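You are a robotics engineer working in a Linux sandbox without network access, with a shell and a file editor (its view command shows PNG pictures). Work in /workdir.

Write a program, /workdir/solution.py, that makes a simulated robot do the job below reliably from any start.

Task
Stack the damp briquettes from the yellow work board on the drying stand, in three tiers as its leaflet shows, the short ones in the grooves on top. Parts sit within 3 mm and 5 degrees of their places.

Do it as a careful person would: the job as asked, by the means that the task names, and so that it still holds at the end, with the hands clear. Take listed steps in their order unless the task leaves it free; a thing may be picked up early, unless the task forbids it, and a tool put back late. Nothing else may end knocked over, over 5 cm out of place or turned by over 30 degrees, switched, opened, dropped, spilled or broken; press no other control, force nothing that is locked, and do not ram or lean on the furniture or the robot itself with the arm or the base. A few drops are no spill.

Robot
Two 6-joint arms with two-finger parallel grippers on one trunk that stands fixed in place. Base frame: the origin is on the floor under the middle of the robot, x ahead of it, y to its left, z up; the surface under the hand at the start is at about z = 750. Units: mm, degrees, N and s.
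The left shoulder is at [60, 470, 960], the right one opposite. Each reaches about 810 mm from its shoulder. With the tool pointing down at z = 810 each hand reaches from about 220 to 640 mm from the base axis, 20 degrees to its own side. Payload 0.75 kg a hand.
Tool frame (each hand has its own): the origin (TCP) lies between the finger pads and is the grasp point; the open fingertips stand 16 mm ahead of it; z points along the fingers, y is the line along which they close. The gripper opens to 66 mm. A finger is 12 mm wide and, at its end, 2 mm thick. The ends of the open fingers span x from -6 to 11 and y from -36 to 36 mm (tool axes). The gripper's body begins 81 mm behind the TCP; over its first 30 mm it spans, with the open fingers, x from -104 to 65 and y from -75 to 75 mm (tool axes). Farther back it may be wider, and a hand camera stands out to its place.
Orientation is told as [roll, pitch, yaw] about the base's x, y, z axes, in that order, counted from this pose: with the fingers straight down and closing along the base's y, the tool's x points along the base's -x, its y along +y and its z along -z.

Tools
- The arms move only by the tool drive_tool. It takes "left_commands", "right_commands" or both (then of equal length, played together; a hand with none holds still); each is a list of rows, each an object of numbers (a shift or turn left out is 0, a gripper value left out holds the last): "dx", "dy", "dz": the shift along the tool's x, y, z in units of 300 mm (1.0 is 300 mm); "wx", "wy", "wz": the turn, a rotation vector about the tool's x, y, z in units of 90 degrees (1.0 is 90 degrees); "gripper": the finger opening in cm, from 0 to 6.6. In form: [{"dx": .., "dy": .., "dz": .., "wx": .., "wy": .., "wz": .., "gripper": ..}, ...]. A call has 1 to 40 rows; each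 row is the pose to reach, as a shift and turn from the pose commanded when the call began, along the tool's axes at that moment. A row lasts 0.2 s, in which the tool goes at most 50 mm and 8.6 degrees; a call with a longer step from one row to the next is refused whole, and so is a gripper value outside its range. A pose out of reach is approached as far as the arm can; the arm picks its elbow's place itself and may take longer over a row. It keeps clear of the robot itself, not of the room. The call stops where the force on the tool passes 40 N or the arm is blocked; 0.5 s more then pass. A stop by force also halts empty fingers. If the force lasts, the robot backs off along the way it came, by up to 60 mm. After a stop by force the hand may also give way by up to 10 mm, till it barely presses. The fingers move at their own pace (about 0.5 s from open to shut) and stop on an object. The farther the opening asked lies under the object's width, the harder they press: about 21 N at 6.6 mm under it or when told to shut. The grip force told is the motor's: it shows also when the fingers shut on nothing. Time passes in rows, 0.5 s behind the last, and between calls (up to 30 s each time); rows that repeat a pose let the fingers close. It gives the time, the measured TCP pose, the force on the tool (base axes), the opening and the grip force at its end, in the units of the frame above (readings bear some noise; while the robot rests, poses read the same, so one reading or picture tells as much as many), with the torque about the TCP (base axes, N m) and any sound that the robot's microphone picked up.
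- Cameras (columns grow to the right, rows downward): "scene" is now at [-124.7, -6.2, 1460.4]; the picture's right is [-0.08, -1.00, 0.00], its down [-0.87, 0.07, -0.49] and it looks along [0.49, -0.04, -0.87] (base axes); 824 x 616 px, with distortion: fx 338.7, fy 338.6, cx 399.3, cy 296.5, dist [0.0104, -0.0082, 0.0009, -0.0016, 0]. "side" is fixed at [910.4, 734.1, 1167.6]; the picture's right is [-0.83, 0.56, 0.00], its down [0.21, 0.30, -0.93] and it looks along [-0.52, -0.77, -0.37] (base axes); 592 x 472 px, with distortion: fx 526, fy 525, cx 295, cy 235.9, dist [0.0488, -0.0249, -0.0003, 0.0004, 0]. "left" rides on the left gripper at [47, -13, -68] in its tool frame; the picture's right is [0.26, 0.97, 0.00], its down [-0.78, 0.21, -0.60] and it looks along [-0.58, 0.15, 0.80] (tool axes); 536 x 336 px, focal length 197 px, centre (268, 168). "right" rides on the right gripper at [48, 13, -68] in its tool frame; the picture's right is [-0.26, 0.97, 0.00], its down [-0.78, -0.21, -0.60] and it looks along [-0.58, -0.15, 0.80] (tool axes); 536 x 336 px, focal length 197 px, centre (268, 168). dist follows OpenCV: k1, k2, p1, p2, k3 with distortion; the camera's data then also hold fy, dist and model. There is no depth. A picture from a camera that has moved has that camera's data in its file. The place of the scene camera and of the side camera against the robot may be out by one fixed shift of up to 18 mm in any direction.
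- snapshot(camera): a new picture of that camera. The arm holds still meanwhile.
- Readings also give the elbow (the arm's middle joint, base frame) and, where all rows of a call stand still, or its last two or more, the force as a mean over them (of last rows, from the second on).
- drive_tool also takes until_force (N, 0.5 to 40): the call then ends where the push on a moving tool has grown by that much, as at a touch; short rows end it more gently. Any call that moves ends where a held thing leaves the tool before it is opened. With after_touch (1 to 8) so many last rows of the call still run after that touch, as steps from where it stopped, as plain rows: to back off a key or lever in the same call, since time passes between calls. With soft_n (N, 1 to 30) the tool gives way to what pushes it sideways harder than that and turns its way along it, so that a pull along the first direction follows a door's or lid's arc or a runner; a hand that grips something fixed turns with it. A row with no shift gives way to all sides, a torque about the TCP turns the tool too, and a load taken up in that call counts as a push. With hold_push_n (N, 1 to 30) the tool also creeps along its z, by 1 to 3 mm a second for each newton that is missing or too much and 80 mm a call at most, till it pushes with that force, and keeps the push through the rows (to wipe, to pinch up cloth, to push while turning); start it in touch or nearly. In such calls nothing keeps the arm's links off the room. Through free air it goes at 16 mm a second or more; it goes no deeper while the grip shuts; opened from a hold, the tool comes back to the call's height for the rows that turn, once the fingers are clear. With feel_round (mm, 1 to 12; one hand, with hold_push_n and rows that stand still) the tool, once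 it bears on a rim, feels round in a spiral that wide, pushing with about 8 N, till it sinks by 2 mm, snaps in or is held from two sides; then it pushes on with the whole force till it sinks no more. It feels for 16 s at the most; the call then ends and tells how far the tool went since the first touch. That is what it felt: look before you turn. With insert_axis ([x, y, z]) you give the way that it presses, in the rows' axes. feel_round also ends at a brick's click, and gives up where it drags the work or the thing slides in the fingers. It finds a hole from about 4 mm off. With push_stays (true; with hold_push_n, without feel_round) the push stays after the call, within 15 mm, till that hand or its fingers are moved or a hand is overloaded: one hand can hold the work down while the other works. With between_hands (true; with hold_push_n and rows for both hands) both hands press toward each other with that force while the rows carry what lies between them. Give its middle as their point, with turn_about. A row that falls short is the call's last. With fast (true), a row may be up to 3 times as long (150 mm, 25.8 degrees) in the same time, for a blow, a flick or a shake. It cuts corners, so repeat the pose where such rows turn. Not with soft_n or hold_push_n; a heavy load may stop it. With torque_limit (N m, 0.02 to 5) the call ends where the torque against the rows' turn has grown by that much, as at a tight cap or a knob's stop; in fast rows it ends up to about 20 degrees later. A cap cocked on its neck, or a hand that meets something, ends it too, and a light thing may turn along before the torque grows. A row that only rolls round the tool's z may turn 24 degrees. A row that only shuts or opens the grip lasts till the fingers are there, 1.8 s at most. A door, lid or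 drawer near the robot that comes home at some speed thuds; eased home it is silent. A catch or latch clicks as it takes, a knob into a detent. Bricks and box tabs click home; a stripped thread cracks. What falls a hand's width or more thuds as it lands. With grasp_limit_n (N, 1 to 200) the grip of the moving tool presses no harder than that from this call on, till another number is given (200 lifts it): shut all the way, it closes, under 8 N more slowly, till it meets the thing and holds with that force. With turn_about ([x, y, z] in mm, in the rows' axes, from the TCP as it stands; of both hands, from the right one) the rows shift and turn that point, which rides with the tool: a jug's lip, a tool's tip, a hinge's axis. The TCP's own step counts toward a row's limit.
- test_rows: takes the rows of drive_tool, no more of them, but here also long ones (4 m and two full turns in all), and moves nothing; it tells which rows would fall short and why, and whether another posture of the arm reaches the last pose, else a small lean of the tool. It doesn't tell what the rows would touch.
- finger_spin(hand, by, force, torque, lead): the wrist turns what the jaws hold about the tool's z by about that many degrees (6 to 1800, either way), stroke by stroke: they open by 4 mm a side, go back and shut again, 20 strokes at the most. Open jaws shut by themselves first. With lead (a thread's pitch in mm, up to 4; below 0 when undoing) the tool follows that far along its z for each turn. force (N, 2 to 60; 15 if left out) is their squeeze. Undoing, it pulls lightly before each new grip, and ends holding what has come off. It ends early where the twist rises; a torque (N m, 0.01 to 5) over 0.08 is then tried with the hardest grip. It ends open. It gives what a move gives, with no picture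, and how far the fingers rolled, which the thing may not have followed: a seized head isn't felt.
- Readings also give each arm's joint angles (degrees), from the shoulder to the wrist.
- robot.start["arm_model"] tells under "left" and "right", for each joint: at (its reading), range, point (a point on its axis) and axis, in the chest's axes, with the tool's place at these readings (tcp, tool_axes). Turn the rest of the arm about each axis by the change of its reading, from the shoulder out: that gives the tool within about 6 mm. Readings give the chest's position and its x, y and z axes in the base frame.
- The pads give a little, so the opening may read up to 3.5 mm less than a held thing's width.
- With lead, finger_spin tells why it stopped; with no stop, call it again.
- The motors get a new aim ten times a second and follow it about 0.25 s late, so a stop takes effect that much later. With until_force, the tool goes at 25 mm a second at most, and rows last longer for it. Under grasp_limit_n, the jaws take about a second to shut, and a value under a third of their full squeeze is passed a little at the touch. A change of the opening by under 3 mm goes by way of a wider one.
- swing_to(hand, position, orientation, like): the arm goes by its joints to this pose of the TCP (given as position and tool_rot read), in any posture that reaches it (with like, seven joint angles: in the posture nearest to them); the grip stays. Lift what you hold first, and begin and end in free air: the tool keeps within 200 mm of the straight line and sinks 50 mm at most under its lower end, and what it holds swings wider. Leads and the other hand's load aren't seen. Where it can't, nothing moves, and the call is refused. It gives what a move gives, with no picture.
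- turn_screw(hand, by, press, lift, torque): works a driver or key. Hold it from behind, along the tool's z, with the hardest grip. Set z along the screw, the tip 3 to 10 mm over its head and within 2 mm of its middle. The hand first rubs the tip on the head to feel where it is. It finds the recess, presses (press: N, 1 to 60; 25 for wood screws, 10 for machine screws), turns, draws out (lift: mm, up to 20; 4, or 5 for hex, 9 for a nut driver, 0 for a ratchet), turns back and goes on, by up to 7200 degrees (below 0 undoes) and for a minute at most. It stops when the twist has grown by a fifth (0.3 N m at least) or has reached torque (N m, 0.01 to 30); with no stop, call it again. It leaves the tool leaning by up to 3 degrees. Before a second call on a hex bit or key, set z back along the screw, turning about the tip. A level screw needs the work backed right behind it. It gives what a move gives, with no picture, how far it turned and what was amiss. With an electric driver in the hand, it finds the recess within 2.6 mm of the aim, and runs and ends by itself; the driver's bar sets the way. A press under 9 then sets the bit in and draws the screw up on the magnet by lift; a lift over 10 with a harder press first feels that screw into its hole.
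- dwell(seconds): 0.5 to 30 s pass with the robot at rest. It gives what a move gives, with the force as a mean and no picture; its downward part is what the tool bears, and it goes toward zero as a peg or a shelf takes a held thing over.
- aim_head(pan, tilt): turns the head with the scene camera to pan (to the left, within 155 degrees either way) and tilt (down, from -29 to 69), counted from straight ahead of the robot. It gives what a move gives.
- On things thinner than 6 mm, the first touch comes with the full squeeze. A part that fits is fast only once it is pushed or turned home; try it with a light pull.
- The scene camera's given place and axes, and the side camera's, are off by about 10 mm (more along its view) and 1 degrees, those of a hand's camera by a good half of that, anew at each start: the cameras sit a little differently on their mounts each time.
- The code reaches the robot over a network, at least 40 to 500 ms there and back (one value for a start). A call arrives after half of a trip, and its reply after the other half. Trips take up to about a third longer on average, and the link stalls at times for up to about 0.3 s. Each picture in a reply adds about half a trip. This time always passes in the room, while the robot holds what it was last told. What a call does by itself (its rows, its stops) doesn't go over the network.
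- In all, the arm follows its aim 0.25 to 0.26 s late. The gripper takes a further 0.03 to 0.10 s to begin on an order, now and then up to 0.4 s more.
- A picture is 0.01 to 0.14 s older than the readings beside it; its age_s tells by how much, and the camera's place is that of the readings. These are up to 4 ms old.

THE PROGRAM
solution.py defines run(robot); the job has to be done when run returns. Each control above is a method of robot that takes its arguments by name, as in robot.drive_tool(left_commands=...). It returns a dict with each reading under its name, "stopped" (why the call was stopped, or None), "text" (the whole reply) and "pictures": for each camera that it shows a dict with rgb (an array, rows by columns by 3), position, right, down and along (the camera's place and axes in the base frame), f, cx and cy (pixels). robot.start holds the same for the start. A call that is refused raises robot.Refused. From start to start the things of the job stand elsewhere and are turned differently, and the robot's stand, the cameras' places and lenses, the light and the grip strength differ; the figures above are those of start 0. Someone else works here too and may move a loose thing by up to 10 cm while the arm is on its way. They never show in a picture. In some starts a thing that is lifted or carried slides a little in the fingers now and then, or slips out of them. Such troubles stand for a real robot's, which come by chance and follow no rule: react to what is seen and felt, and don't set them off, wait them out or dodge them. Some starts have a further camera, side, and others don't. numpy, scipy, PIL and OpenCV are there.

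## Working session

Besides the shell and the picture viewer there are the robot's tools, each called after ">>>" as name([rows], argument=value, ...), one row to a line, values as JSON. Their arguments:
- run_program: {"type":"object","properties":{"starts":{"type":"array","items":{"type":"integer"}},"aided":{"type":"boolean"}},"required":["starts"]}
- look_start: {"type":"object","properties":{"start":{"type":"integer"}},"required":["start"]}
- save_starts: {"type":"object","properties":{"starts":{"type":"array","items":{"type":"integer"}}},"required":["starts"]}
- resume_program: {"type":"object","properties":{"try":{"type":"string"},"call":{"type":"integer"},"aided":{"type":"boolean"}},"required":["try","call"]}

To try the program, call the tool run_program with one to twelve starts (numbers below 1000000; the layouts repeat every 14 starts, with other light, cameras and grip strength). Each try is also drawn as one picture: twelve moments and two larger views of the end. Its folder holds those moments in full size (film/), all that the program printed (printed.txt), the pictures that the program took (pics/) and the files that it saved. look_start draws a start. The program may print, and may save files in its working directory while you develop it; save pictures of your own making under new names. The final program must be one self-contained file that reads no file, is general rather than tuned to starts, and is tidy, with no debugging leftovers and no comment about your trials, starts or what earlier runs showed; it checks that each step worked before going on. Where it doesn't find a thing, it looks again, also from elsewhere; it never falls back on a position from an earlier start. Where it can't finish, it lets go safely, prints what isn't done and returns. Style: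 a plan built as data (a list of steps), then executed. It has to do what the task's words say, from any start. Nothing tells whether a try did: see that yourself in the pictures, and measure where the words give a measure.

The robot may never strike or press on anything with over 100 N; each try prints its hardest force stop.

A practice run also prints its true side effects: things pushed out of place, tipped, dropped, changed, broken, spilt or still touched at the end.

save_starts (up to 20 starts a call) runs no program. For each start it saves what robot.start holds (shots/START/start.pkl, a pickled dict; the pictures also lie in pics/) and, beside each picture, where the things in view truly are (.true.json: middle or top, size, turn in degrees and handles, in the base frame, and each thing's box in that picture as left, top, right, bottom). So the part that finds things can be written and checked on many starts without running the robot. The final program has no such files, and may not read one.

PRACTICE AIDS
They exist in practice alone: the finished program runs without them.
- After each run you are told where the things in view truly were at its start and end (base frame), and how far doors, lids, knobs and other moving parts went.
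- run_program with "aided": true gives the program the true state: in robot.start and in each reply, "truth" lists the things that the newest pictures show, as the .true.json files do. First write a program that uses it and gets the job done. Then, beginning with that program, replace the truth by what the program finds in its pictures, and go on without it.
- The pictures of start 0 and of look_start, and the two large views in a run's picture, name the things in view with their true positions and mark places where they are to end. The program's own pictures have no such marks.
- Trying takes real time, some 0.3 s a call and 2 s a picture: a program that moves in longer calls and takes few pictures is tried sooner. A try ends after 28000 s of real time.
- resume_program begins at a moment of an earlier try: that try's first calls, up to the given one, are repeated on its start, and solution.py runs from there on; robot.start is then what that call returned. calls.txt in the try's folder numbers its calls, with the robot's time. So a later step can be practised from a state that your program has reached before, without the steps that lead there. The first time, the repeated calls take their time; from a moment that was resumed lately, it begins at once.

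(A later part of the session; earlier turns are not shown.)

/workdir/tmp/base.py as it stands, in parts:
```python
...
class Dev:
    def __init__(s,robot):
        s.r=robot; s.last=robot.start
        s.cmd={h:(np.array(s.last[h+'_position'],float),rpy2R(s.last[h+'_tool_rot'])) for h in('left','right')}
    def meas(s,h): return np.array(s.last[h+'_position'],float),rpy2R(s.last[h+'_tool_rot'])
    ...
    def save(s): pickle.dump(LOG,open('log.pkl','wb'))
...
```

View /workdir/tmp/m1.png

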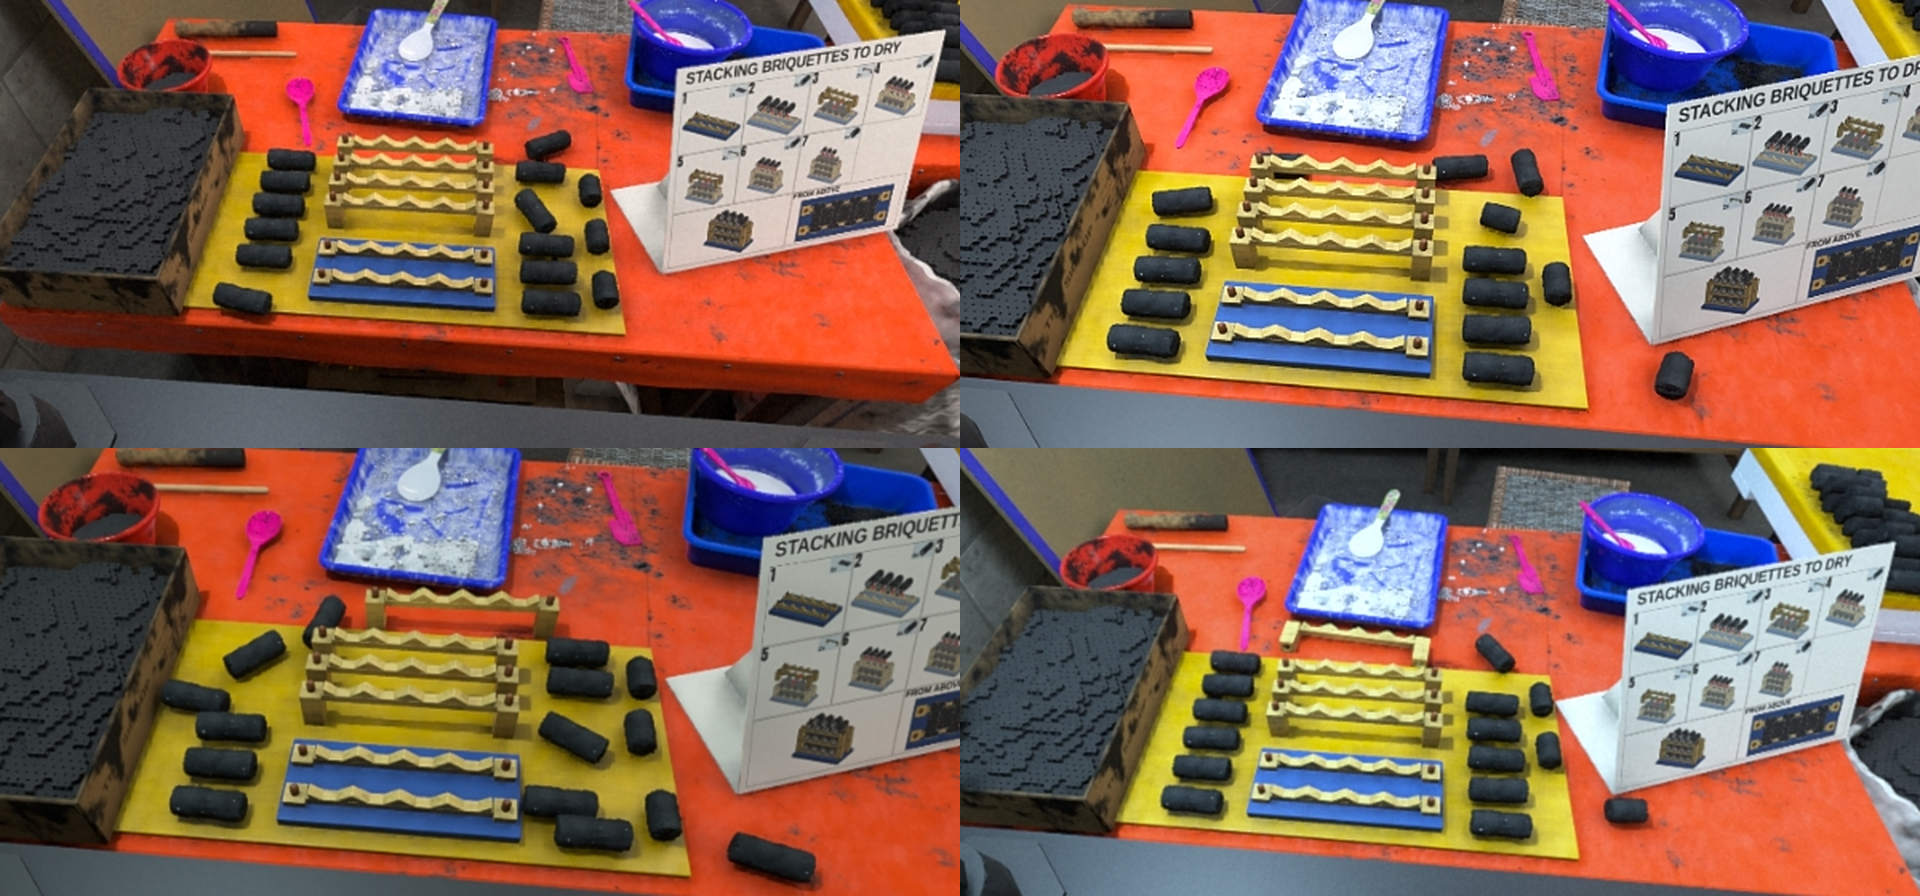

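```bash
mkdir -p /workdir/src; cd /workdir/src; cat > a_geom.py <<'E'
import itertools
from collections import namedtuple

import cv2
import numpy as np
from scipy.spatial.transform import Rotation

# ---------------------------------------------------------------- poses (4 x 4, mm)

X, Y, Z = np.eye(3)
DOWN = np.diag([-1.0, 1.0, -1.0])     # the tool's axes with the fingers straight down


def pose(position=(0, 0, 0), axes=None):
    T = np.eye(4)
    T[:3, 3] = position
    if axes is not None:
        T[:3, :3] = axes
    return T


def turn(axis, degrees):
    return Rotation.from_rotvec(np.asarray(axis, float) * degrees, degrees=True).as_matrix()


def turn_of(axes):
    """The rotation vector of a rotation matrix, in degrees."""
    return Rotation.from_matrix(axes).as_rotvec(degrees=True)


def inverse(T):
    return pose(-T[:3, :3].T @ T[:3, 3], T[:3, :3].T)


def apply(T, points):
    return np.asarray(points, float) @ T[:3, :3].T + T[:3, 3]


def shifted(T, by):
    return pose(T[:3, 3] + by, T[:3, :3])


def step_pose(step):
    """The pose of a step: a shift in mm and a rotation vector in degrees."""
    return pose(step[:3], turn(step[3:], 1))


def step_of(T):
    return np.r_[T[:3, 3], turn_of(T[:3, :3])]


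def unit(v):
    return v / (np.linalg.norm(v, axis=-1, keepdims=True) + 1e-12)


def size(v):
    return float(np.linalg.norm(v))


def heading(T):
    """The direction of a pose's x axis seen from above, in degrees."""
    return float(np.degrees(np.arctan2(T[1, 0], T[0, 0])))


# ---------------------------------------------------------------- shapes

NOTHING, WOOD, PEG, BLUE, COAL, YELLOW, ORANGE, FINGER = range(8)


class Solid:
    """A convex piece, lofted through rings of corners, with points along its edges."""

    def __init__(self, rings, material, smooth=False, spacing=2.5):
        rings = np.asarray(rings, float)
        levels, n = rings.shape[:2]
        self.material, self.corners = material, rings.reshape(-1, 3)
        middle = self.corners.mean(0)

        def plane(face):
            centre = face.mean(0)
            normal = unit(np.cross(face - centre, np.roll(face, -1, 0) - centre).sum(0))
            normal *= np.sign(normal @ (centre - middle))
            return np.r_[normal, normal @ centre]

        caps = [plane(rings[0]), plane(rings[-1])]
        sides = [[plane(np.array([rings[k, i - 1], rings[k, i], rings[k + 1, i], rings[k + 1, i - 1]]))
                  for i in range(n)] for k in range(levels - 1)]
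        self.planes = np.array(caps + sum(sides, []))
        bands = [[caps[0]] * n] + sides + [[caps[1]] * n]
        edges = [(rings[k, i - 1], rings[k, i], bands[k][i], bands[k + 1][i])
                 for k in range(levels) for i in range(n)]
        edges += [(rings[k, i], rings[k + 1, i], sides[k][i], sides[k][(i + 1) % n])
                  for k in range(levels - 1) for i in range(n)]
        rows = []
        for a, b, left, right in edges:
            count = max(1, int(size(b - a) / spacing + 0.37))
            rows += [np.r_[a + (b - a) * (j + 0.5) / count, unit(b - a), left[:3], right[:3], smooth]
                     for j in range(count)]
        self.edges = np.array(rows)

    def hit(self, origin, rays):
        """How far along each ray the piece begins (inf for a miss), and on which face."""
        toward = rays @ self.planes[:, :3].T
        reach = (self.planes[:, 3] - self.planes[:, :3] @ origin) / np.where(toward == 0, 1e-12, toward)
        entries = np.where(toward < 0, reach, -np.inf)
        face, enter = entries.argmax(1), entries.max(1)
        leave = np.where(toward >= 0, reach, np.inf).min(1)
        return np.where((enter < leave) & (enter > 0), enter, np.inf), face

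    def distance(self, points):
        """A lower bound of each point's distance from the piece, below zero inside it."""
        return (points @ self.planes[:, :3].T - self.planes[:, 3]).max(1)


def box(low, high, material, spacing=2.5):
    (a, b, c), (d, e, f) = low, high
    return Solid([[(a, b, z), (d, b, z), (d, e, z), (a, e, z)] for z in (c, f)], material, spacing=spacing)


def lathe(profile, material, place, n):
    """A round piece about the z axis of place, from (height, radius) pairs."""
    angles = (np.arange(n) + 0.5) * 2 * np.pi / n
    rings = [apply(place, np.c_[r * np.cos(angles), r * np.sin(angles), np.full(n, z)]) for z, r in profile]
    return Solid(rings, material, smooth=True)


class Shape:
    def __init__(self, name, solids):
        self.name, self.solids = name, solids
        self.edges = np.vstack([s.edges for s in solids])
        self.corners = np.vstack([s.corners for s in solids])
        self.hull = box(self.corners.min(0) - 0.1, self.corners.max(0) + 0.1, NOTHING, spacing=1e4)


class Body:
    """A shape at a pose. Slack is how far a fit may move it: mm and degrees along its own axes."""

    def __init__(self, shape, place, slack=None):
        self.shape, self.pose, self.slack = shape, place, slack
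        self.support, self.seen, self.spread = 0.0, 0, None

    @property
    def at(self):
        return self.pose[:3, 3]
E
cat > c_view.py <<'E'
# ---------------------------------------------------------------- pictures, and fitting shapes to them

TINT = np.array([(0, 0), (0.07, 0.16), (0.22, 0.11), (-0.11, -0.20), (-0.02, -0.01),
                 (0.09, 0.35), (0.40, 0.11), (0.02, 0.0)])      # each material's (r - g, g - b) / brightness


def tint_of(rgb):
    total = rgb.sum(-1, keepdims=True) + 25
    return (rgb[..., :2] - rgb[..., 1:]) / total


class View:
    """A picture without distortion, and the pose of its camera (x right, y down, z ahead)."""

    def __init__(self, picture):
        rgb = np.asarray(picture["rgb"], np.float32)
        self.f = np.array([picture["f"], picture.get("fy", picture["f"])], float)
        self.centre = np.array([picture["cx"], picture["cy"]], float) - 0.5
        if picture.get("dist") is not None:
            K = np.array([[self.f[0], 0, self.centre[0]], [0, self.f[1], self.centre[1]], [0, 0, 1]])
            rgb = cv2.undistort(rgb, K, np.asarray(picture["dist"], float))
        self.rgb = cv2.GaussianBlur(rgb, (0, 0), 0.7)
        self.limits = np.array(rgb.shape[1::-1]) - 1
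        axes = Rotation.from_matrix(np.array([picture[k] for k in ("right", "down", "along")]).T)
        self.pose = pose(picture["position"], axes.as_matrix())

    def project(self, points):
        local = apply(inverse(self.pose), points)
        return local[..., :2] / np.maximum(local[..., 2:], 1.0) * self.f + self.centre

    def rays(self, pixels):
        flat = (np.asarray(pixels, float) - self.centre) / self.f
        return unit(np.c_[flat, np.ones(len(flat))]) @ self.pose[:3, :3].T

    def shows(self, pixels, border=0):
        return ((pixels >= border) & (pixels <= self.limits - border)).all(-1)

    def sample(self, image, pixels):
        pixels = pixels.astype(np.float32)
        return cv2.remap(image, pixels[..., 0], pixels[..., 1], cv2.INTER_LINEAR, borderMode=cv2.BORDER_REPLICATE)

    def cast(self, bodies, pixels):
        """What the bodies would show at these pixels: distance, material, face normal, body number."""
        rays, n = self.rays(pixels), len(pixels)
        distance, material = np.full(n, np.inf), np.zeros(n, int)
        normal, owner = np.zeros((n, 3)), np.full(n, -1)
        for number, body in enumerate(bodies):
            axes = body.pose[:3, :3]
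            origin, local = (self.pose[:3, 3] - body.at) @ axes, rays @ axes
            hull = body.shape.hull
            near = np.arange(n)
            if hull.distance(origin[None])[0] > 0:
                near = np.flatnonzero(hull.hit(origin, local)[0] < distance)
            for solid in body.shape.solids if len(near) else ():
                reach, face = solid.hit(origin, local[near])
                first = reach < distance[near]
                i = near[first]
                distance[i], material[i], owner[i] = reach[first], solid.material, number
                normal[i] = solid.planes[face[first], :3] @ axes.T
        return distance, material, normal, owner


Edges = namedtuple("Edges", "body row point pixel across sides")


def visible_edges(view, bodies, wanted, pitch=4):
    """Points on those edges of the wanted bodies that should show in the picture."""
    eye, found = view.pose[:3, 3], []
    for number, body in enumerate(bodies):
        if body not in wanted:
            continue
        edges = body.shape.edges
        sight = apply(inverse(body.pose), eye) - edges[:, :3]
        left, right = (sight * edges[:, 6:9]).sum(1) > 0, (sight * edges[:, 9:12]).sum(1) > 0
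        rows = np.flatnonzero(np.where(edges[:, 12] > 0, left != right, left | right))
        points = apply(body.pose, edges[rows, :3])
        pixels = view.project(points)
        along = view.project(points + 0.5 * edges[rows, 3:6] @ body.pose[:3, :3].T) - pixels
        across = unit(along)[:, ::-1] * (1, -1)
        good = view.shows(pixels, 3) & ((points - eye) @ view.pose[:3, 2] > 15)
        slant = np.round(np.arctan2(along[:, 1], along[:, 0]) % np.pi / 0.8)
        cells = np.round(pixels / pitch) @ (8.0, 8000.0) + slant
        keep = np.flatnonzero(good)[np.unique(cells[good], return_index=True)[1]]
        found.append((np.full(len(keep), number), rows[keep], points[keep], pixels[keep], across[keep]))
    number, rows, points, pixels, across = (np.concatenate(column) for column in zip(*found))
    probes = pixels[:, None] + across[:, None] * np.array([-2.5, -0.6, 0.6, 2.5])[:, None]
    distance, material, normal, owner = (a.reshape(len(pixels), 4, *a.shape[1:])
                                         for a in view.cast(bodies, probes.reshape(-1, 2)))
    own_distance = np.linalg.norm(points - eye, axis=1)[:, None]
    hidden = (distance < own_distance - 8 - own_distance / 50)[:, 1:3]
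    own = ((owner == number[:, None])[:, 1:3] & ~hidden).any(1) & ~hidden.any(1)
    plain = (material[:, 0] == material[:, 1]) & (material[:, 2] == material[:, 3])
    sides = material[:, 1:3]
    crease = (sides == WOOD).all(1) & ((normal[:, 1] * normal[:, 2]).sum(1) < 0.9)
    of_finger = np.array([b.shape.solids[0].material == FINGER for b in bodies])[number]
    usable = np.where(of_finger, (sides == FINGER).any(1), ~np.isin(sides, (NOTHING, FINGER)).any(1))
    keep = own & plain & usable & ((sides[:, 0] != sides[:, 1]) | crease)
    return Edges(number[keep], rows[keep], points[keep], pixels[keep], across[keep], sides[keep])


def edge_evidence(view, edges, span):
    """Across each edge point: how much each pixel looks like that edge, and where the edge then lies."""
    offsets = np.arange(-span - 3, span + 4)
    pixels = edges.pixel[:, None] + edges.across[:, None] * offsets[:, None]
    rgb = view.sample(view.rgb, pixels)
    tint, light = tint_of(rgb), np.log(rgb.sum(-1) + 30)

    def rise(a):
        return (a[:, 4:-2] + a[:, 5:-1] - a[:, 2:-4] - a[:, 1:-5]) / 2

    before, after = edges.sides.T
    expected = TINT[after] - TINT[before]
    strength = (rise(tint) * expected[:, None]).sum(-1) / ((expected ** 2).sum(1)[:, None] + 1e-9)
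    middle = (tint[:, 5:-1] + tint[:, 1:-5] - (TINT[after] + TINT[before])[:, None]) / 2
    strength *= np.exp(-(middle ** 2).sum(-1) / (2 * 0.11 ** 2))
    crease, finger = before == after, (edges.sides == FINGER).any(1)
    strength[crease] = np.minimum(np.abs(rise(light))[crease] * 1.5, 0.35)
    strength[finger] = (rise(light) * np.where(before == FINGER, 0.9, -0.9)[:, None])[finger]
    strength = np.tanh(np.maximum(strength, 0) * 1.5) * view.shows(pixels, 1)[:, 3:-3]

    contrast = rgb[:, 6:] - rgb[:, :-6]
    slopes = np.stack([((rgb[:, k + 1:rgb.shape[1] - 5 + k] - rgb[:, k:rgb.shape[1] - 6 + k]) * contrast).sum(-1)
                       for k in range(6)], -1)
    slopes = np.maximum(slopes, 0) ** 2 + 1e-6
    exact = offsets[3:-3] + slopes @ (np.arange(6) - 2.5) / slopes.sum(-1)
    return strength, exact


def pixel_rates(view, edges, frame):
    """How far each edge point moves across itself for each mm and degree of a step in that frame."""
    local = apply(inverse(view.pose), edges.point)
    lateral = edges.across * view.f / local[:, 2:]
    pull = np.c_[lateral, -(lateral * local[:, :2]).sum(1) / local[:, 2]] @ view.pose[:3, :3].T @ frame[:3, :3]
    return np.c_[pull, np.radians(np.cross(apply(inverse(frame), edges.point), pull))]


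def best_guess(strength, rates, span, scatter, tries=1500):
    """The step, of many drawn at random, that lays the most edge points on edges."""
    rng, lines = np.random.default_rng(0), np.arange(len(rates))[:, None]
    mean = np.zeros(len(scatter))
    for shrink, blur in ((1.0, 3.0), (0.4, 2.0), (0.15, 1.2)):
        wide = cv2.GaussianBlur(strength.astype(np.float32), (0, 1), blur)
        steps = mean + shrink * scatter * rng.standard_normal((tries, len(scatter)))
        steps[0] = mean
        index = np.round(rates @ steps.T).astype(int) + span
        score = (wide[lines, np.clip(index, 0, 2 * span)] * (np.abs(index - span) <= span)).mean(0)
        mean = steps[np.argmax(score * np.exp(-0.01 * ((steps / scatter) ** 2).sum(1)))]
    return mean


def fit(view, bodies, wanted, camera_slack=None, spans=(14, 6, 4, 4), pivot=None, riders=()):
    """Move the camera and the wanted bodies that have slack till their edges match the picture.

    The camera steps in the frame pivot, and the riders go with it. Each wanted body is told the share
    of its edge points that found an edge. Returns the camera's step and its standard deviations."""
    movers = [b for b in wanted if b.slack is not None]
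    slack = np.concatenate([np.zeros(6) if camera_slack is None else camera_slack] + [b.slack for b in movers])
    slack = np.maximum(slack, 1e-4)
    total, spread = np.zeros(len(slack)), slack
    pivot = view.pose if pivot is None else pivot
    for body in wanted:
        body.support, body.seen = 0.0, 0
    for span in spans:
        edges = visible_edges(view, bodies, wanted)
        if len(edges.body) < 6:
            break
        strength, exact = edge_evidence(view, edges, span)
        rides = np.isin(edges.body, [bodies.index(b) for b in riders])
        rates = [-pixel_rates(view, edges, pivot) * ~rides[:, None]]
        rates += [pixel_rates(view, edges, b.pose) * (edges.body == bodies.index(b))[:, None] for b in movers]
        rates, step = np.hstack(rates), np.zeros(len(slack))
        if span > 8:
            for block in range(0, len(slack), 6):
                part = slice(block, block + 6)
                rows = np.flatnonzero(np.abs(rates[:, part]) @ slack[part] > 0.3)
                if len(rows) > 5:
                    moved = np.round(rates[rows] @ step).astype(int)[:, None] + np.arange(2 * span + 1)
                    seen = np.take_along_axis(strength[rows], np.clip(moved, 0, 2 * span), 1)
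                    step[part] = best_guess(seen, rates[rows, part], span, slack[part])
        offsets, lines = np.arange(-span, span + 1), np.arange(len(rates))
        for width in (3.5, 2.5, 2.0, 1.5) if span > 4 else (2.0, 1.5, 1.2):
            predicted = rates @ step
            pick = (strength ** 2 * np.exp(-(offsets - predicted[:, None]) ** 2 / (8 * width ** 2))).argmax(1)
            wish, trust = exact[lines, pick], strength[lines, pick]
            weight = trust ** 2 / (1 + ((wish - predicted) / width) ** 2) ** 2 / 4
            normal = rates.T @ (rates * weight[:, None]) + np.diag(slack ** -2.0)
            step = np.linalg.solve(normal, rates.T @ (weight * wish) - total / slack ** 2)
        total, spread = total + step, np.sqrt(np.diag(np.linalg.inv(normal)))
        carried = pivot @ step_pose(step[:6]) @ inverse(pivot)
        view.pose, pivot = carried @ view.pose, carried @ pivot
        for body in riders:
            body.pose = carried @ body.pose
        for k, body in enumerate(movers, 1):
            body.pose, body.spread = body.pose @ step_pose(step[6 * k:6 * k + 6]), spread[6 * k:6 * k + 6]
        matched = (trust > 0.3) & (np.abs(wish - rates @ step) < 2)
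        for body in wanted:
            own = (edges.body == bodies.index(body)) & (edges.sides[:, 0] != edges.sides[:, 1])
            body.seen = int(own.sum())
            body.support = float(matched[own].mean()) if body.seen else 0.0
    return total[:6], spread[:6]
E
cat > ../tmp/dims.py <<'E'
import sys; sys.path.insert(0,'/workdir/src')
exec(open('/workdir/src/a_geom.py').read()); exec(open('/workdir/src/c_view.py').read())
import pickle
from PIL import Image
D=dict(peg_x=121,leg=13,leg_h=56,peg_r=6,peg_h=15,peg_c=3,peg_r2=4.3,beam=7,under=34,notch=44,peak=58,pitch=50,
 plate_x=145,plate_y=50,plate_h=12,rail_y=26,base_top=26,base_under=12,base_notch=16,base_peak=30,
 bl=42.5,br=17,bc=3,br2=14,board_x0=-70,board_x1=270,board_y0=-320,board_y1=320,end_x=108,end_h=49)
def rail_solids(D,y,z0,top,under,notch,peak):
    s=[]
    for e in(-1,1):
        x=e*D['peg_x']; l=D['leg']
        s.append(box((x-l,y-l,z0),(x+l,y+l,top),WOOD))
        s.append(lathe([(0,D['peg_r']),(D['peg_h']-D['peg_c'],D['peg_r']),(D['peg_h'],D['peg_r2'])],PEG,pose((x,y,top)),12))
    b=D['beam'];x=D['peg_x']-D['leg'];p=D['pitch']
    s.append(box((-x,y-b,under),(x,y+b,notch),WOOD))
    for k in(-1,0,1):
        s.append(Solid([[(k*p-p/2,v,notch),(k*p+p/2,v,notch),(k*p,v,peak)] for v in(y-b,y+b)],WOOD))
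    for e in(-1,1):
        s.append(Solid([[(e*1.5*p,v,notch),(e*x,v,notch),(e*x,v,notch+D['end_h']-44),(e*2*p,v,peak)] for v in(y-b,y+b)],WOOD))
    return s
def shapes(D):
    rail=Shape('rail',rail_solids(D,0,0,D['leg_h'],D['under'],D['notch'],D['peak']))
    st=[box((-D['plate_x'],-D['plate_y'],0),(D['plate_x'],D['plate_y'],D['plate_h']),BLUE)]
    for e in(-1,1): st+=rail_solids(D,e*D['rail_y'],D['plate_h'],D['base_top'],D['plate_h'],D['base_notch'],D['base_peak'])
    l=D['bl']
    long=Shape('long',[lathe([(-l,D['br2']),(-l+D['bc'],D['br']),(l-D['bc'],D['br']),(l,D['br2'])],COAL,pose(axes=turn(Y,90)),20)])
    board=Shape('board',[box((D['board_x0'],D['board_y0'],-9),(D['board_x1'],D['board_y1'],0),YELLOW,5)])
    table=Shape('table',[box((-100,-700,-40),(650,700,-9),ORANGE,1e3)])
    return dict(rail=rail,stand=Shape('stand',st),long=long,board=board,table=table)
def finger(side,F=None):
    F=F or FD
    return Shape('finger',[Solid([[(F['xn%d'%k],0,z),(F['xf%d'%k],0,z),(F['xfo%d'%k],side*F['yo%d'%k],z),(F['xno%d'%k],side*F['yo%d'%k],z)] for k,z in enumerate((F['z0'],-45))],FINGER)])
FD=dict(z0=16,xn0=3,xf0=-3,xfo0=-3,xno0=3,yo0=2,xn1=18,xf1=-18,xfo1=-18,xno1=18,yo1=25)
def tool_of(rep,h): return pose(rep[h+'_position'],Rotation.from_euler('xyz',rep[h+'_tool_rot'],degrees=True).as_matrix()@DOWN)
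def load(run):
    L=pickle.load(open(f'/workdir/runs/{run}/log.pkl','rb')); out=[]; last=None
    for tag,rep,cmd in L:
        if tag=='go': last=rep
        else:
            c=tag.split()[1]; out.append(dict(cam=c,pic=rep['pictures'][c],rep=last,truth=rep.get('truth'),cmd=cmd))
    return out
def truth_bodies(S,start):
    import json
    T={}
    for c in ['scene','left','right','side']:
        for t in json.load(open(f'/workdir/shots/{start}/pics/000_{c}.true.json'))['things']: T[(t['name'],tuple(t['centre']))]=t
    B=[]
    r0=min(k[1] for k in T if 'rail' in k[0]); sx,sy=r0[0]-108,r0[1]
    for (n,c),t in sorted(T.items()):
        if 'rail' in n:
            if t['foot_top_z'][1]-t['foot_top_z'][0]<40: continue
            B.append(Body(S['rail'],pose((c[0],c[1],t['foot_top_z'][0]),turn(Z,t['yaw']))))
        else: B.append(Body(S['long'],pose(np.array(c)+(0,0,.4),turn(Z,t['yaw']))))
    return [Body(S['stand'],pose((sx,sy,759),turn(Z,-90))),Body(S['board'],pose((sx,sy,759))),Body(S['table'],pose((sx,sy,759)))]+B
def draw(view,bodies,wanted,k=2,crop=None):
    im=cv2.resize(np.clip(view.rgb,0,255).astype(np.uint8),None,fx=k,fy=k,interpolation=cv2.INTER_CUBIC)
    e=visible_edges(view,bodies,wanted,pitch=3)
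    for p,s in zip(e.pixel,e.sides):
        q=(p+.5)*k-.5
        cv2.circle(im,(int(q[0]*8),int(q[1]*8)),8,(0,255,0) if s[0]!=s[1] else (255,0,255),-1,cv2.LINE_AA,3)
    if crop: im=im[crop[1]*k:crop[3]*k,crop[0]*k:crop[2]*k]
    return im
def tile(ims,cols,out):
    h=max(i.shape[0] for i in ims);w=max(i.shape[1] for i in ims)
    M=np.zeros((h*((len(ims)+cols-1)//cols),w*cols,3),np.uint8)
    for k,i in enumerate(ims): M[k//cols*h:k//cols*h+i.shape[0],k%cols*w:k%cols*w+i.shape[1]]=i
    Image.fromarray(M).save('/workdir/tmp/'+out)
def fingers(s,FS):
    T=tool_of(s['rep'],s['cam']); w=s['rep'][s['cam']+'_gripper_width']
    return [Body(FS[e],T@pose((0,e*w/2,0))) for e in(-1,1)]
E
cd ../tmp; cat > t1.py <<'E'
from dims import *
import time
S=shapes(D); FS={e:finger(e) for e in(-1,1)}
P=load('005_start2'); B=truth_bodies(S,2); ims=[]
for i in (0,1,4,10):
    s=P[i]; v=View(s['pic']); F=fingers(s,FS) if s['cam']!='scene' else []
    t=time.time()
    W=[b for b in B if b.shape.name in('stand','rail','long')]
    print(fit(v,B+F,W,np.array([6,6,6,2,2,2.]),spans=(20,14,6,4,4),riders=F),time.time()-t,np.round([b.support for b in W],1))
    ims.append(draw(v,B+F,B[:2]+W+F,crop=(170,130,630,400) if i==0 else (40,0,500,300)))
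tile(ims,2,'m1.png')
E
python3 t1.py
```

```text
(array([ 0.15973776, -1.07365888,  7.5005201 , -0.86483554,  1.51859635,
       -0.66402782]), array([4.71693376, 4.59106045, 2.66461025, 0.30947279, 0.30327958,
       0.19274842])) 0.5677218437194824 [0.6 0.7 0.2 0.9 0.2 0.9 0.2 0.9 0.2 0.1 1.  0.2 1.  0.7 0.7 0.5 0.7]
(array([ 0.46302169,  0.33844216, 12.19319619,  1.33547876,  1.30413491,
        0.13489281]), array([2.06869389, 1.91994246, 0.72206595, 0.34604596, 0.34730119,
       0.16570025])) 0.7201113700866699 [0.3 0.5 0.1 0.7 0.1 0.1 0.2 0.  0.  0.  0.  0.2 0.  0.8 0.8 0.6 0.7]
(array([ 7.13798316, -0.67249072, 10.82488882,  0.23185995, -1.26906208,
       -0.26760768]), array([1.00852899, 0.86525626, 0.52703639, 0.19553286, 0.26770586,
       0.16970852])) 0.7896828651428223 [0.3 0.9 0.  1.  0.3 0.8 0.5 0.6 0.5 0.  0.5 0.  0.  0.6 0.6 0.4 0. ]
(array([-1.99752182, -1.61025837, -2.82925692,  1.44646638,  0.6193991 ,
       -1.24466609]), array([0.79986925, 0.80076167, 0.63594592, 0.17430638, 0.20467289,
       0.13463166])) 0.8284029960632324 [0.3 0.6 0.7 0.5 0.6 0.6 0.7 0.6 0.5 0.5 0.8 0.2 0.  0.5 0.7 0.6 0.4]
```

View /workdir/tmp/m1.png

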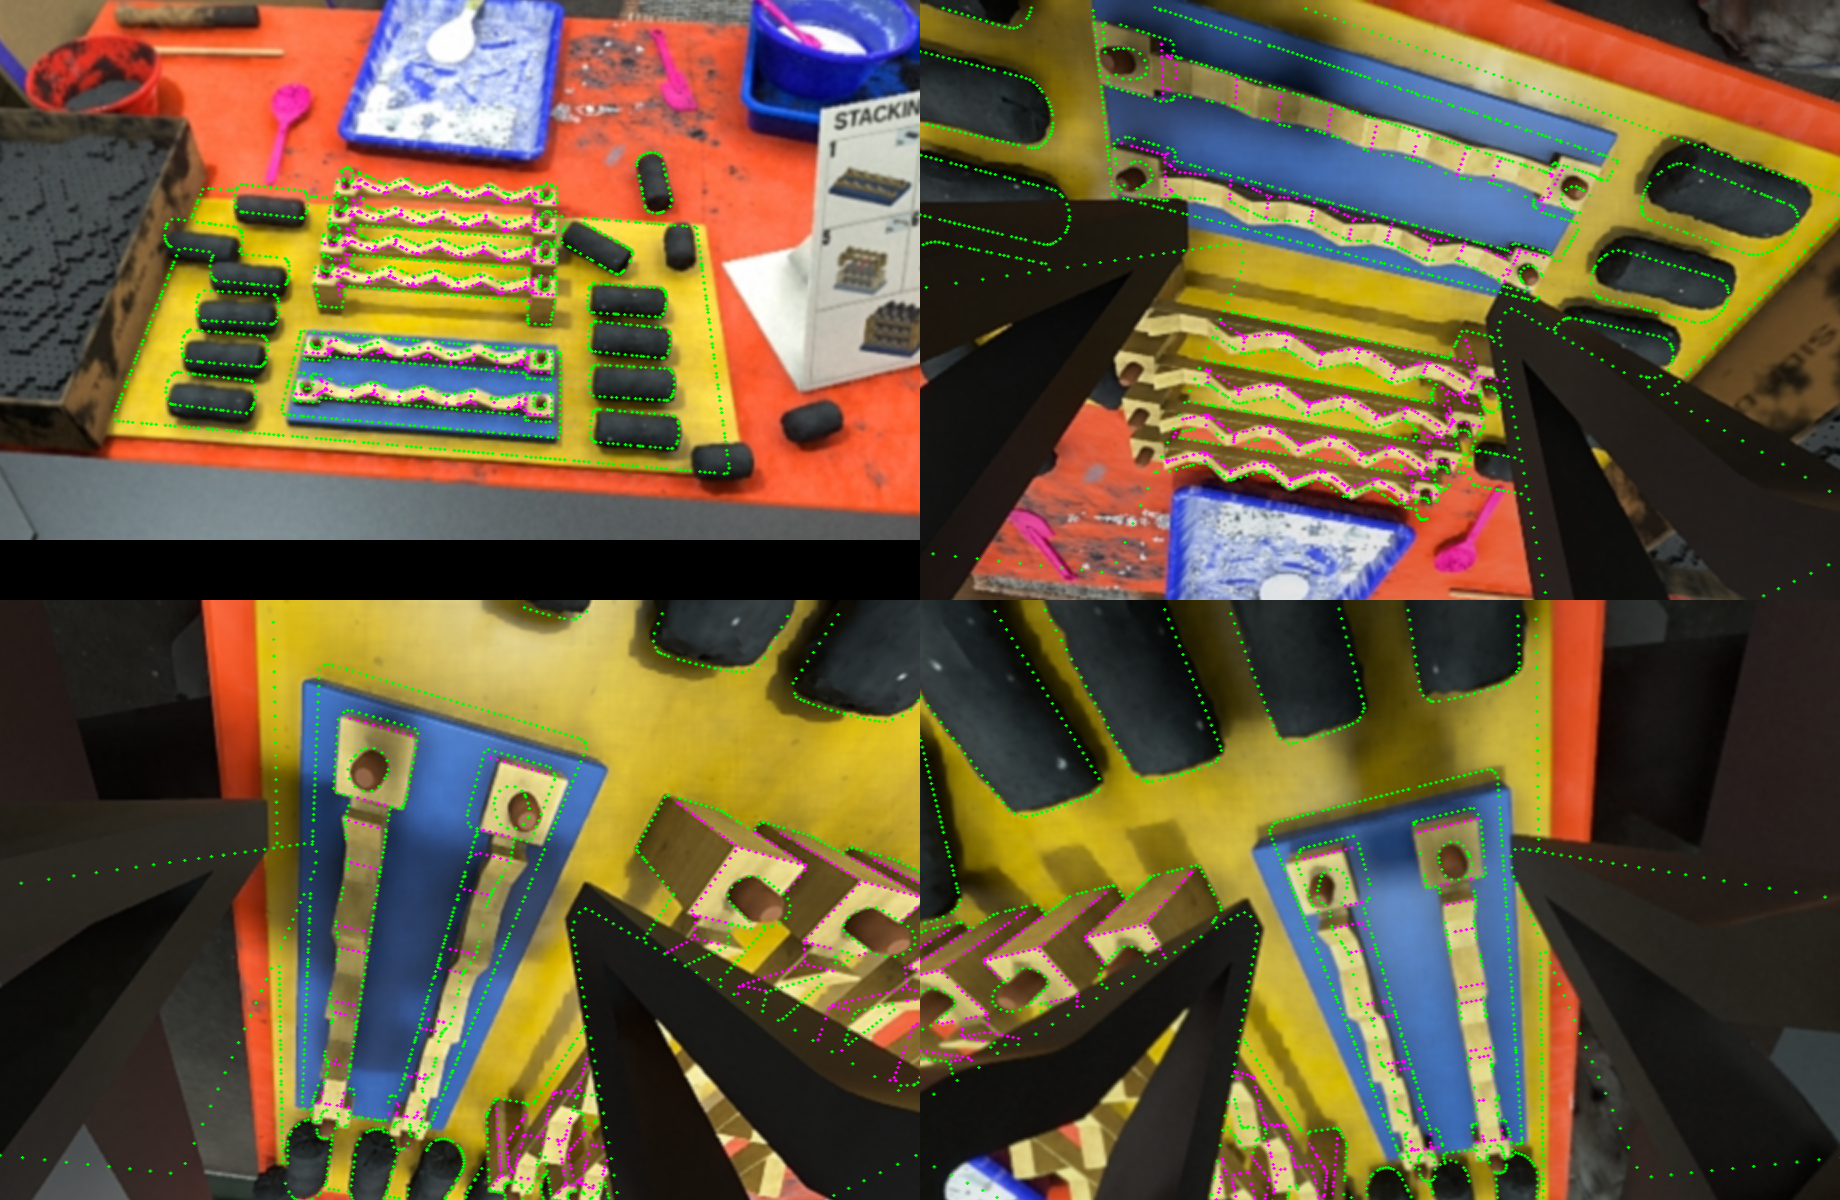

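```bash
cd /workdir/tmp; cat > calf.py <<'E'
from dims import *
import dims
# finger shape + mounts
groups=[]
for st in (2,4,7,8,13):
    P=load(f'005_start{st}')
    for h in('left','right'): groups.append([s for s in P if s['cam']==h])
def finger2(side,F):
    return Shape('finger',[Solid([[(F['xn%d'%k],0,z),(F['xf%d'%k],0,z),(F['xf%d'%k],side*F['yo%d'%k],z),(F['xn%d'%k],side*F['yo%d'%k],z)] for k,z in enumerate((F['z0'],-45))],FINGER,spacing=1.0)])
F=dict(z0=16,xn0=5,xf0=-2,yo0=2,xn1=20,xf1=-17,yo1=22)
K=list(F); M=np.zeros((len(groups),6)); sl=np.array([4,4,4,.4,.4,.4])
for it,span in enumerate((40,40,30,30,20,14,10,6,6,4,4,4)):
    FS={e:finger2(e,F) for e in(-1,1)}
    dF={k:{e:finger2(e,{**F,k:F[k]+1e-4}) for e in(-1,1)} for k in K}
    n=len(K)+6*len(groups); H=np.zeros((n,n)); g=np.zeros(n); res=[]; ims=[]
    for gi,G in enumerate(groups):
        for s in G:
            v=s.setdefault('v',None) or View(s['pic']); s['v']=v; s.setdefault('p0',v.pose.copy())
            v.pose=s['p0']@step_pose(M[gi]); B=fingers(s,FS)
            e=visible_edges(v,B,B)
            loc=np.array([B[b].shape.edges[r,:3] for b,r in zip(e.body,e.row)])
            e=Edges(*[a[loc[:,2]>-25] for a in e])
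            st,ex=edge_evidence(v,e,span); off=np.arange(-span,span+1)
            pk=(st**2*np.exp(-off**2/(2*span**2))).argmax(1); i=np.arange(len(pk)); r=ex[i,pk]; w=st[i,pk]**2/(1+(r/(span/3))**2)**2
            J=np.zeros((len(r),n)); J[:,len(K)+6*gi:len(K)+6*gi+6]=-pixel_rates(v,e,v.pose)
            for j,k in enumerate(K):
                for b,side in enumerate((-1,1)):
                    m=e.body==b; P2=apply(B[b].pose,dF[k][side].edges[e.row[m],:3])
                    J[m,j]=((v.project(P2)-e.pixel[m])*e.across[m]).sum(1)/1e-4
            H+=J.T@(J*w[:,None])/10; g+=J.T@(w*r)/10; res+=list(r[st[i,pk]>.5])
            if it==11 and gi in(0,1,5) and s is G[1] or it==11 and gi in (2,3,8) and s is G[0]: ims.append(draw(v,B,B,k=2,crop=(110,80,430,330)))
    pr=np.r_[np.full(len(K),.01),np.tile(sl**-2.,len(groups))]; g[len(K):]-=(M/sl**2).ravel()
    d=np.linalg.solve(H+np.diag(pr),g)
    for j,k in enumerate(K): F[k]+=d[j]
    M+=d[len(K):].reshape(-1,6)
    print(span,np.median(np.abs(res)).round(2),{k:round(float(F[k]),1) for k in K})
print(M.round(1)); tile(ims,3,'m1.png')
print(np.round(inverse(tool_of(groups[0][0]['rep'],'left'))@groups[0][0]['p0'],4)); print(np.round(inverse(tool_of(groups[1][0]['rep'],'right'))@groups[1][0]['p0'],4))
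E
python3 calf.py
```

```text
40 10.75 {'z0': 16.4, 'xn0': 6.4, 'xf0': -1.6, 'yo0': 2.0, 'xn1': 18.5, 'xf1': -13.1, 'yo1': 25.5}
40 4.02 {'z0': 17.4, 'xn0': 6.7, 'xf0': -1.6, 'yo0': 1.4, 'xn1': 19.5, 'xf1': -12.5, 'yo1': 24.6}
30 2.16 {'z0': 17.3, 'xn0': 7.1, 'xf0': -1.5, 'yo0': 0.9, 'xn1': 20.4, 'xf1': -12.9, 'yo1': 24.0}
30 1.89 {'z0': 17.1, 'xn0': 7.4, 'xf0': -1.5, 'yo0': 0.7, 'xn1': 21.1, 'xf1': -12.9, 'yo1': 23.5}
20 1.64 {'z0': 16.6, 'xn0': 7.9, 'xf0': -1.3, 'yo0': 0.5, 'xn1': 21.5, 'xf1': -12.9, 'yo1': 24.4}
14 1.37 {'z0': 15.8, 'xn0': 8.2, 'xf0': -1.2, 'yo0': 0.5, 'xn1': 21.4, 'xf1': -12.9, 'yo1': 25.3}
10 1.18 {'z0': 15.3, 'xn0': 8.4, 'xf0': -1.1, 'yo0': 0.6, 'xn1': 21.3, 'xf1': -12.8, 'yo1': 26.0}
6 1.03 {'z0': 14.9, 'xn0': 8.6, 'xf0': -1.1, 'yo0': 0.6, 'xn1': 21.2, 'xf1': -12.8, 'yo1': 26.3}
6 0.99 {'z0': 14.7, 'xn0': 8.7, 'xf0': -1.0, 'yo0': 0.6, 'xn1': 21.2, 'xf1': -12.8, 'yo1': 26.5}
4 0.92 {'z0': 14.6, 'xn0': 8.8, 'xf0': -1.0, 'yo0': 0.6, 'xn1': 21.2, 'xf1': -12.8, 'yo1': 26.6}
4 0.9 {'z0': 14.5, 'xn0': 8.8, 'xf0': -1.0, 'yo0': 0.6, 'xn1': 21.3, 'xf1': -12.8, 'yo1': 26.6}
4 0.89 {'z0': 14.5, 'xn0': 8.9, 'xf0': -0.9, 'yo0': 0.5, 'xn1': 21.3, 'xf1': -12.8, 'yo1': 26.6}
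[[  3.4   2.8  -1.1  -0.   -0.    0. ]
 [ -1.3  -0.2  -3.5   0.   -0.1  -0.2]
 [  0.4   0.    8.5  -0.   -0.   -0.4]
 [  2.3   5.3  -0.4   0.    0.1   0. ]
 [  0.5 -11.5  23.1   0.2  -0.1  -0.1]
 [  2.4   0.8  -6.5  -0.    0.2  -0.1]
 [ -3.    3.   -2.1  -0.1  -0.    0.1]
 [ -5.4  -3.9  -8.8   0.2  -0.1   0.4]
 [  4.4   5.6   3.4  -0.1   0.   -0.1]
 [ -5.8   1.2 -10.9   0.   -0.1   0. ]]
[[ 2.55800e-01 -7.74600e-01 -5.78400e-01  4.67805e+01]
 [ 9.66700e-01  2.06100e-01  1.51600e-01 -1.31195e+01]
 [ 1.80000e-03 -5.97900e-01  8.01600e-01 -6.84590e+01]
 [ 0.00000e+00  0.00000e+00  0.00000e+00  1.00000e+00]]
[[-2.56500e-01 -7.74700e-01 -5.78000e-01  4.81391e+01]
 [ 9.66500e-01 -2.06200e-01 -1.52700e-01  1.22253e+01]
 [-9.00000e-04 -5.97800e-01  8.01600e-01 -6.86334e+01]
 [ 0.00000e+00  0.00000e+00  0.00000e+00  1.00000e+00]]
```

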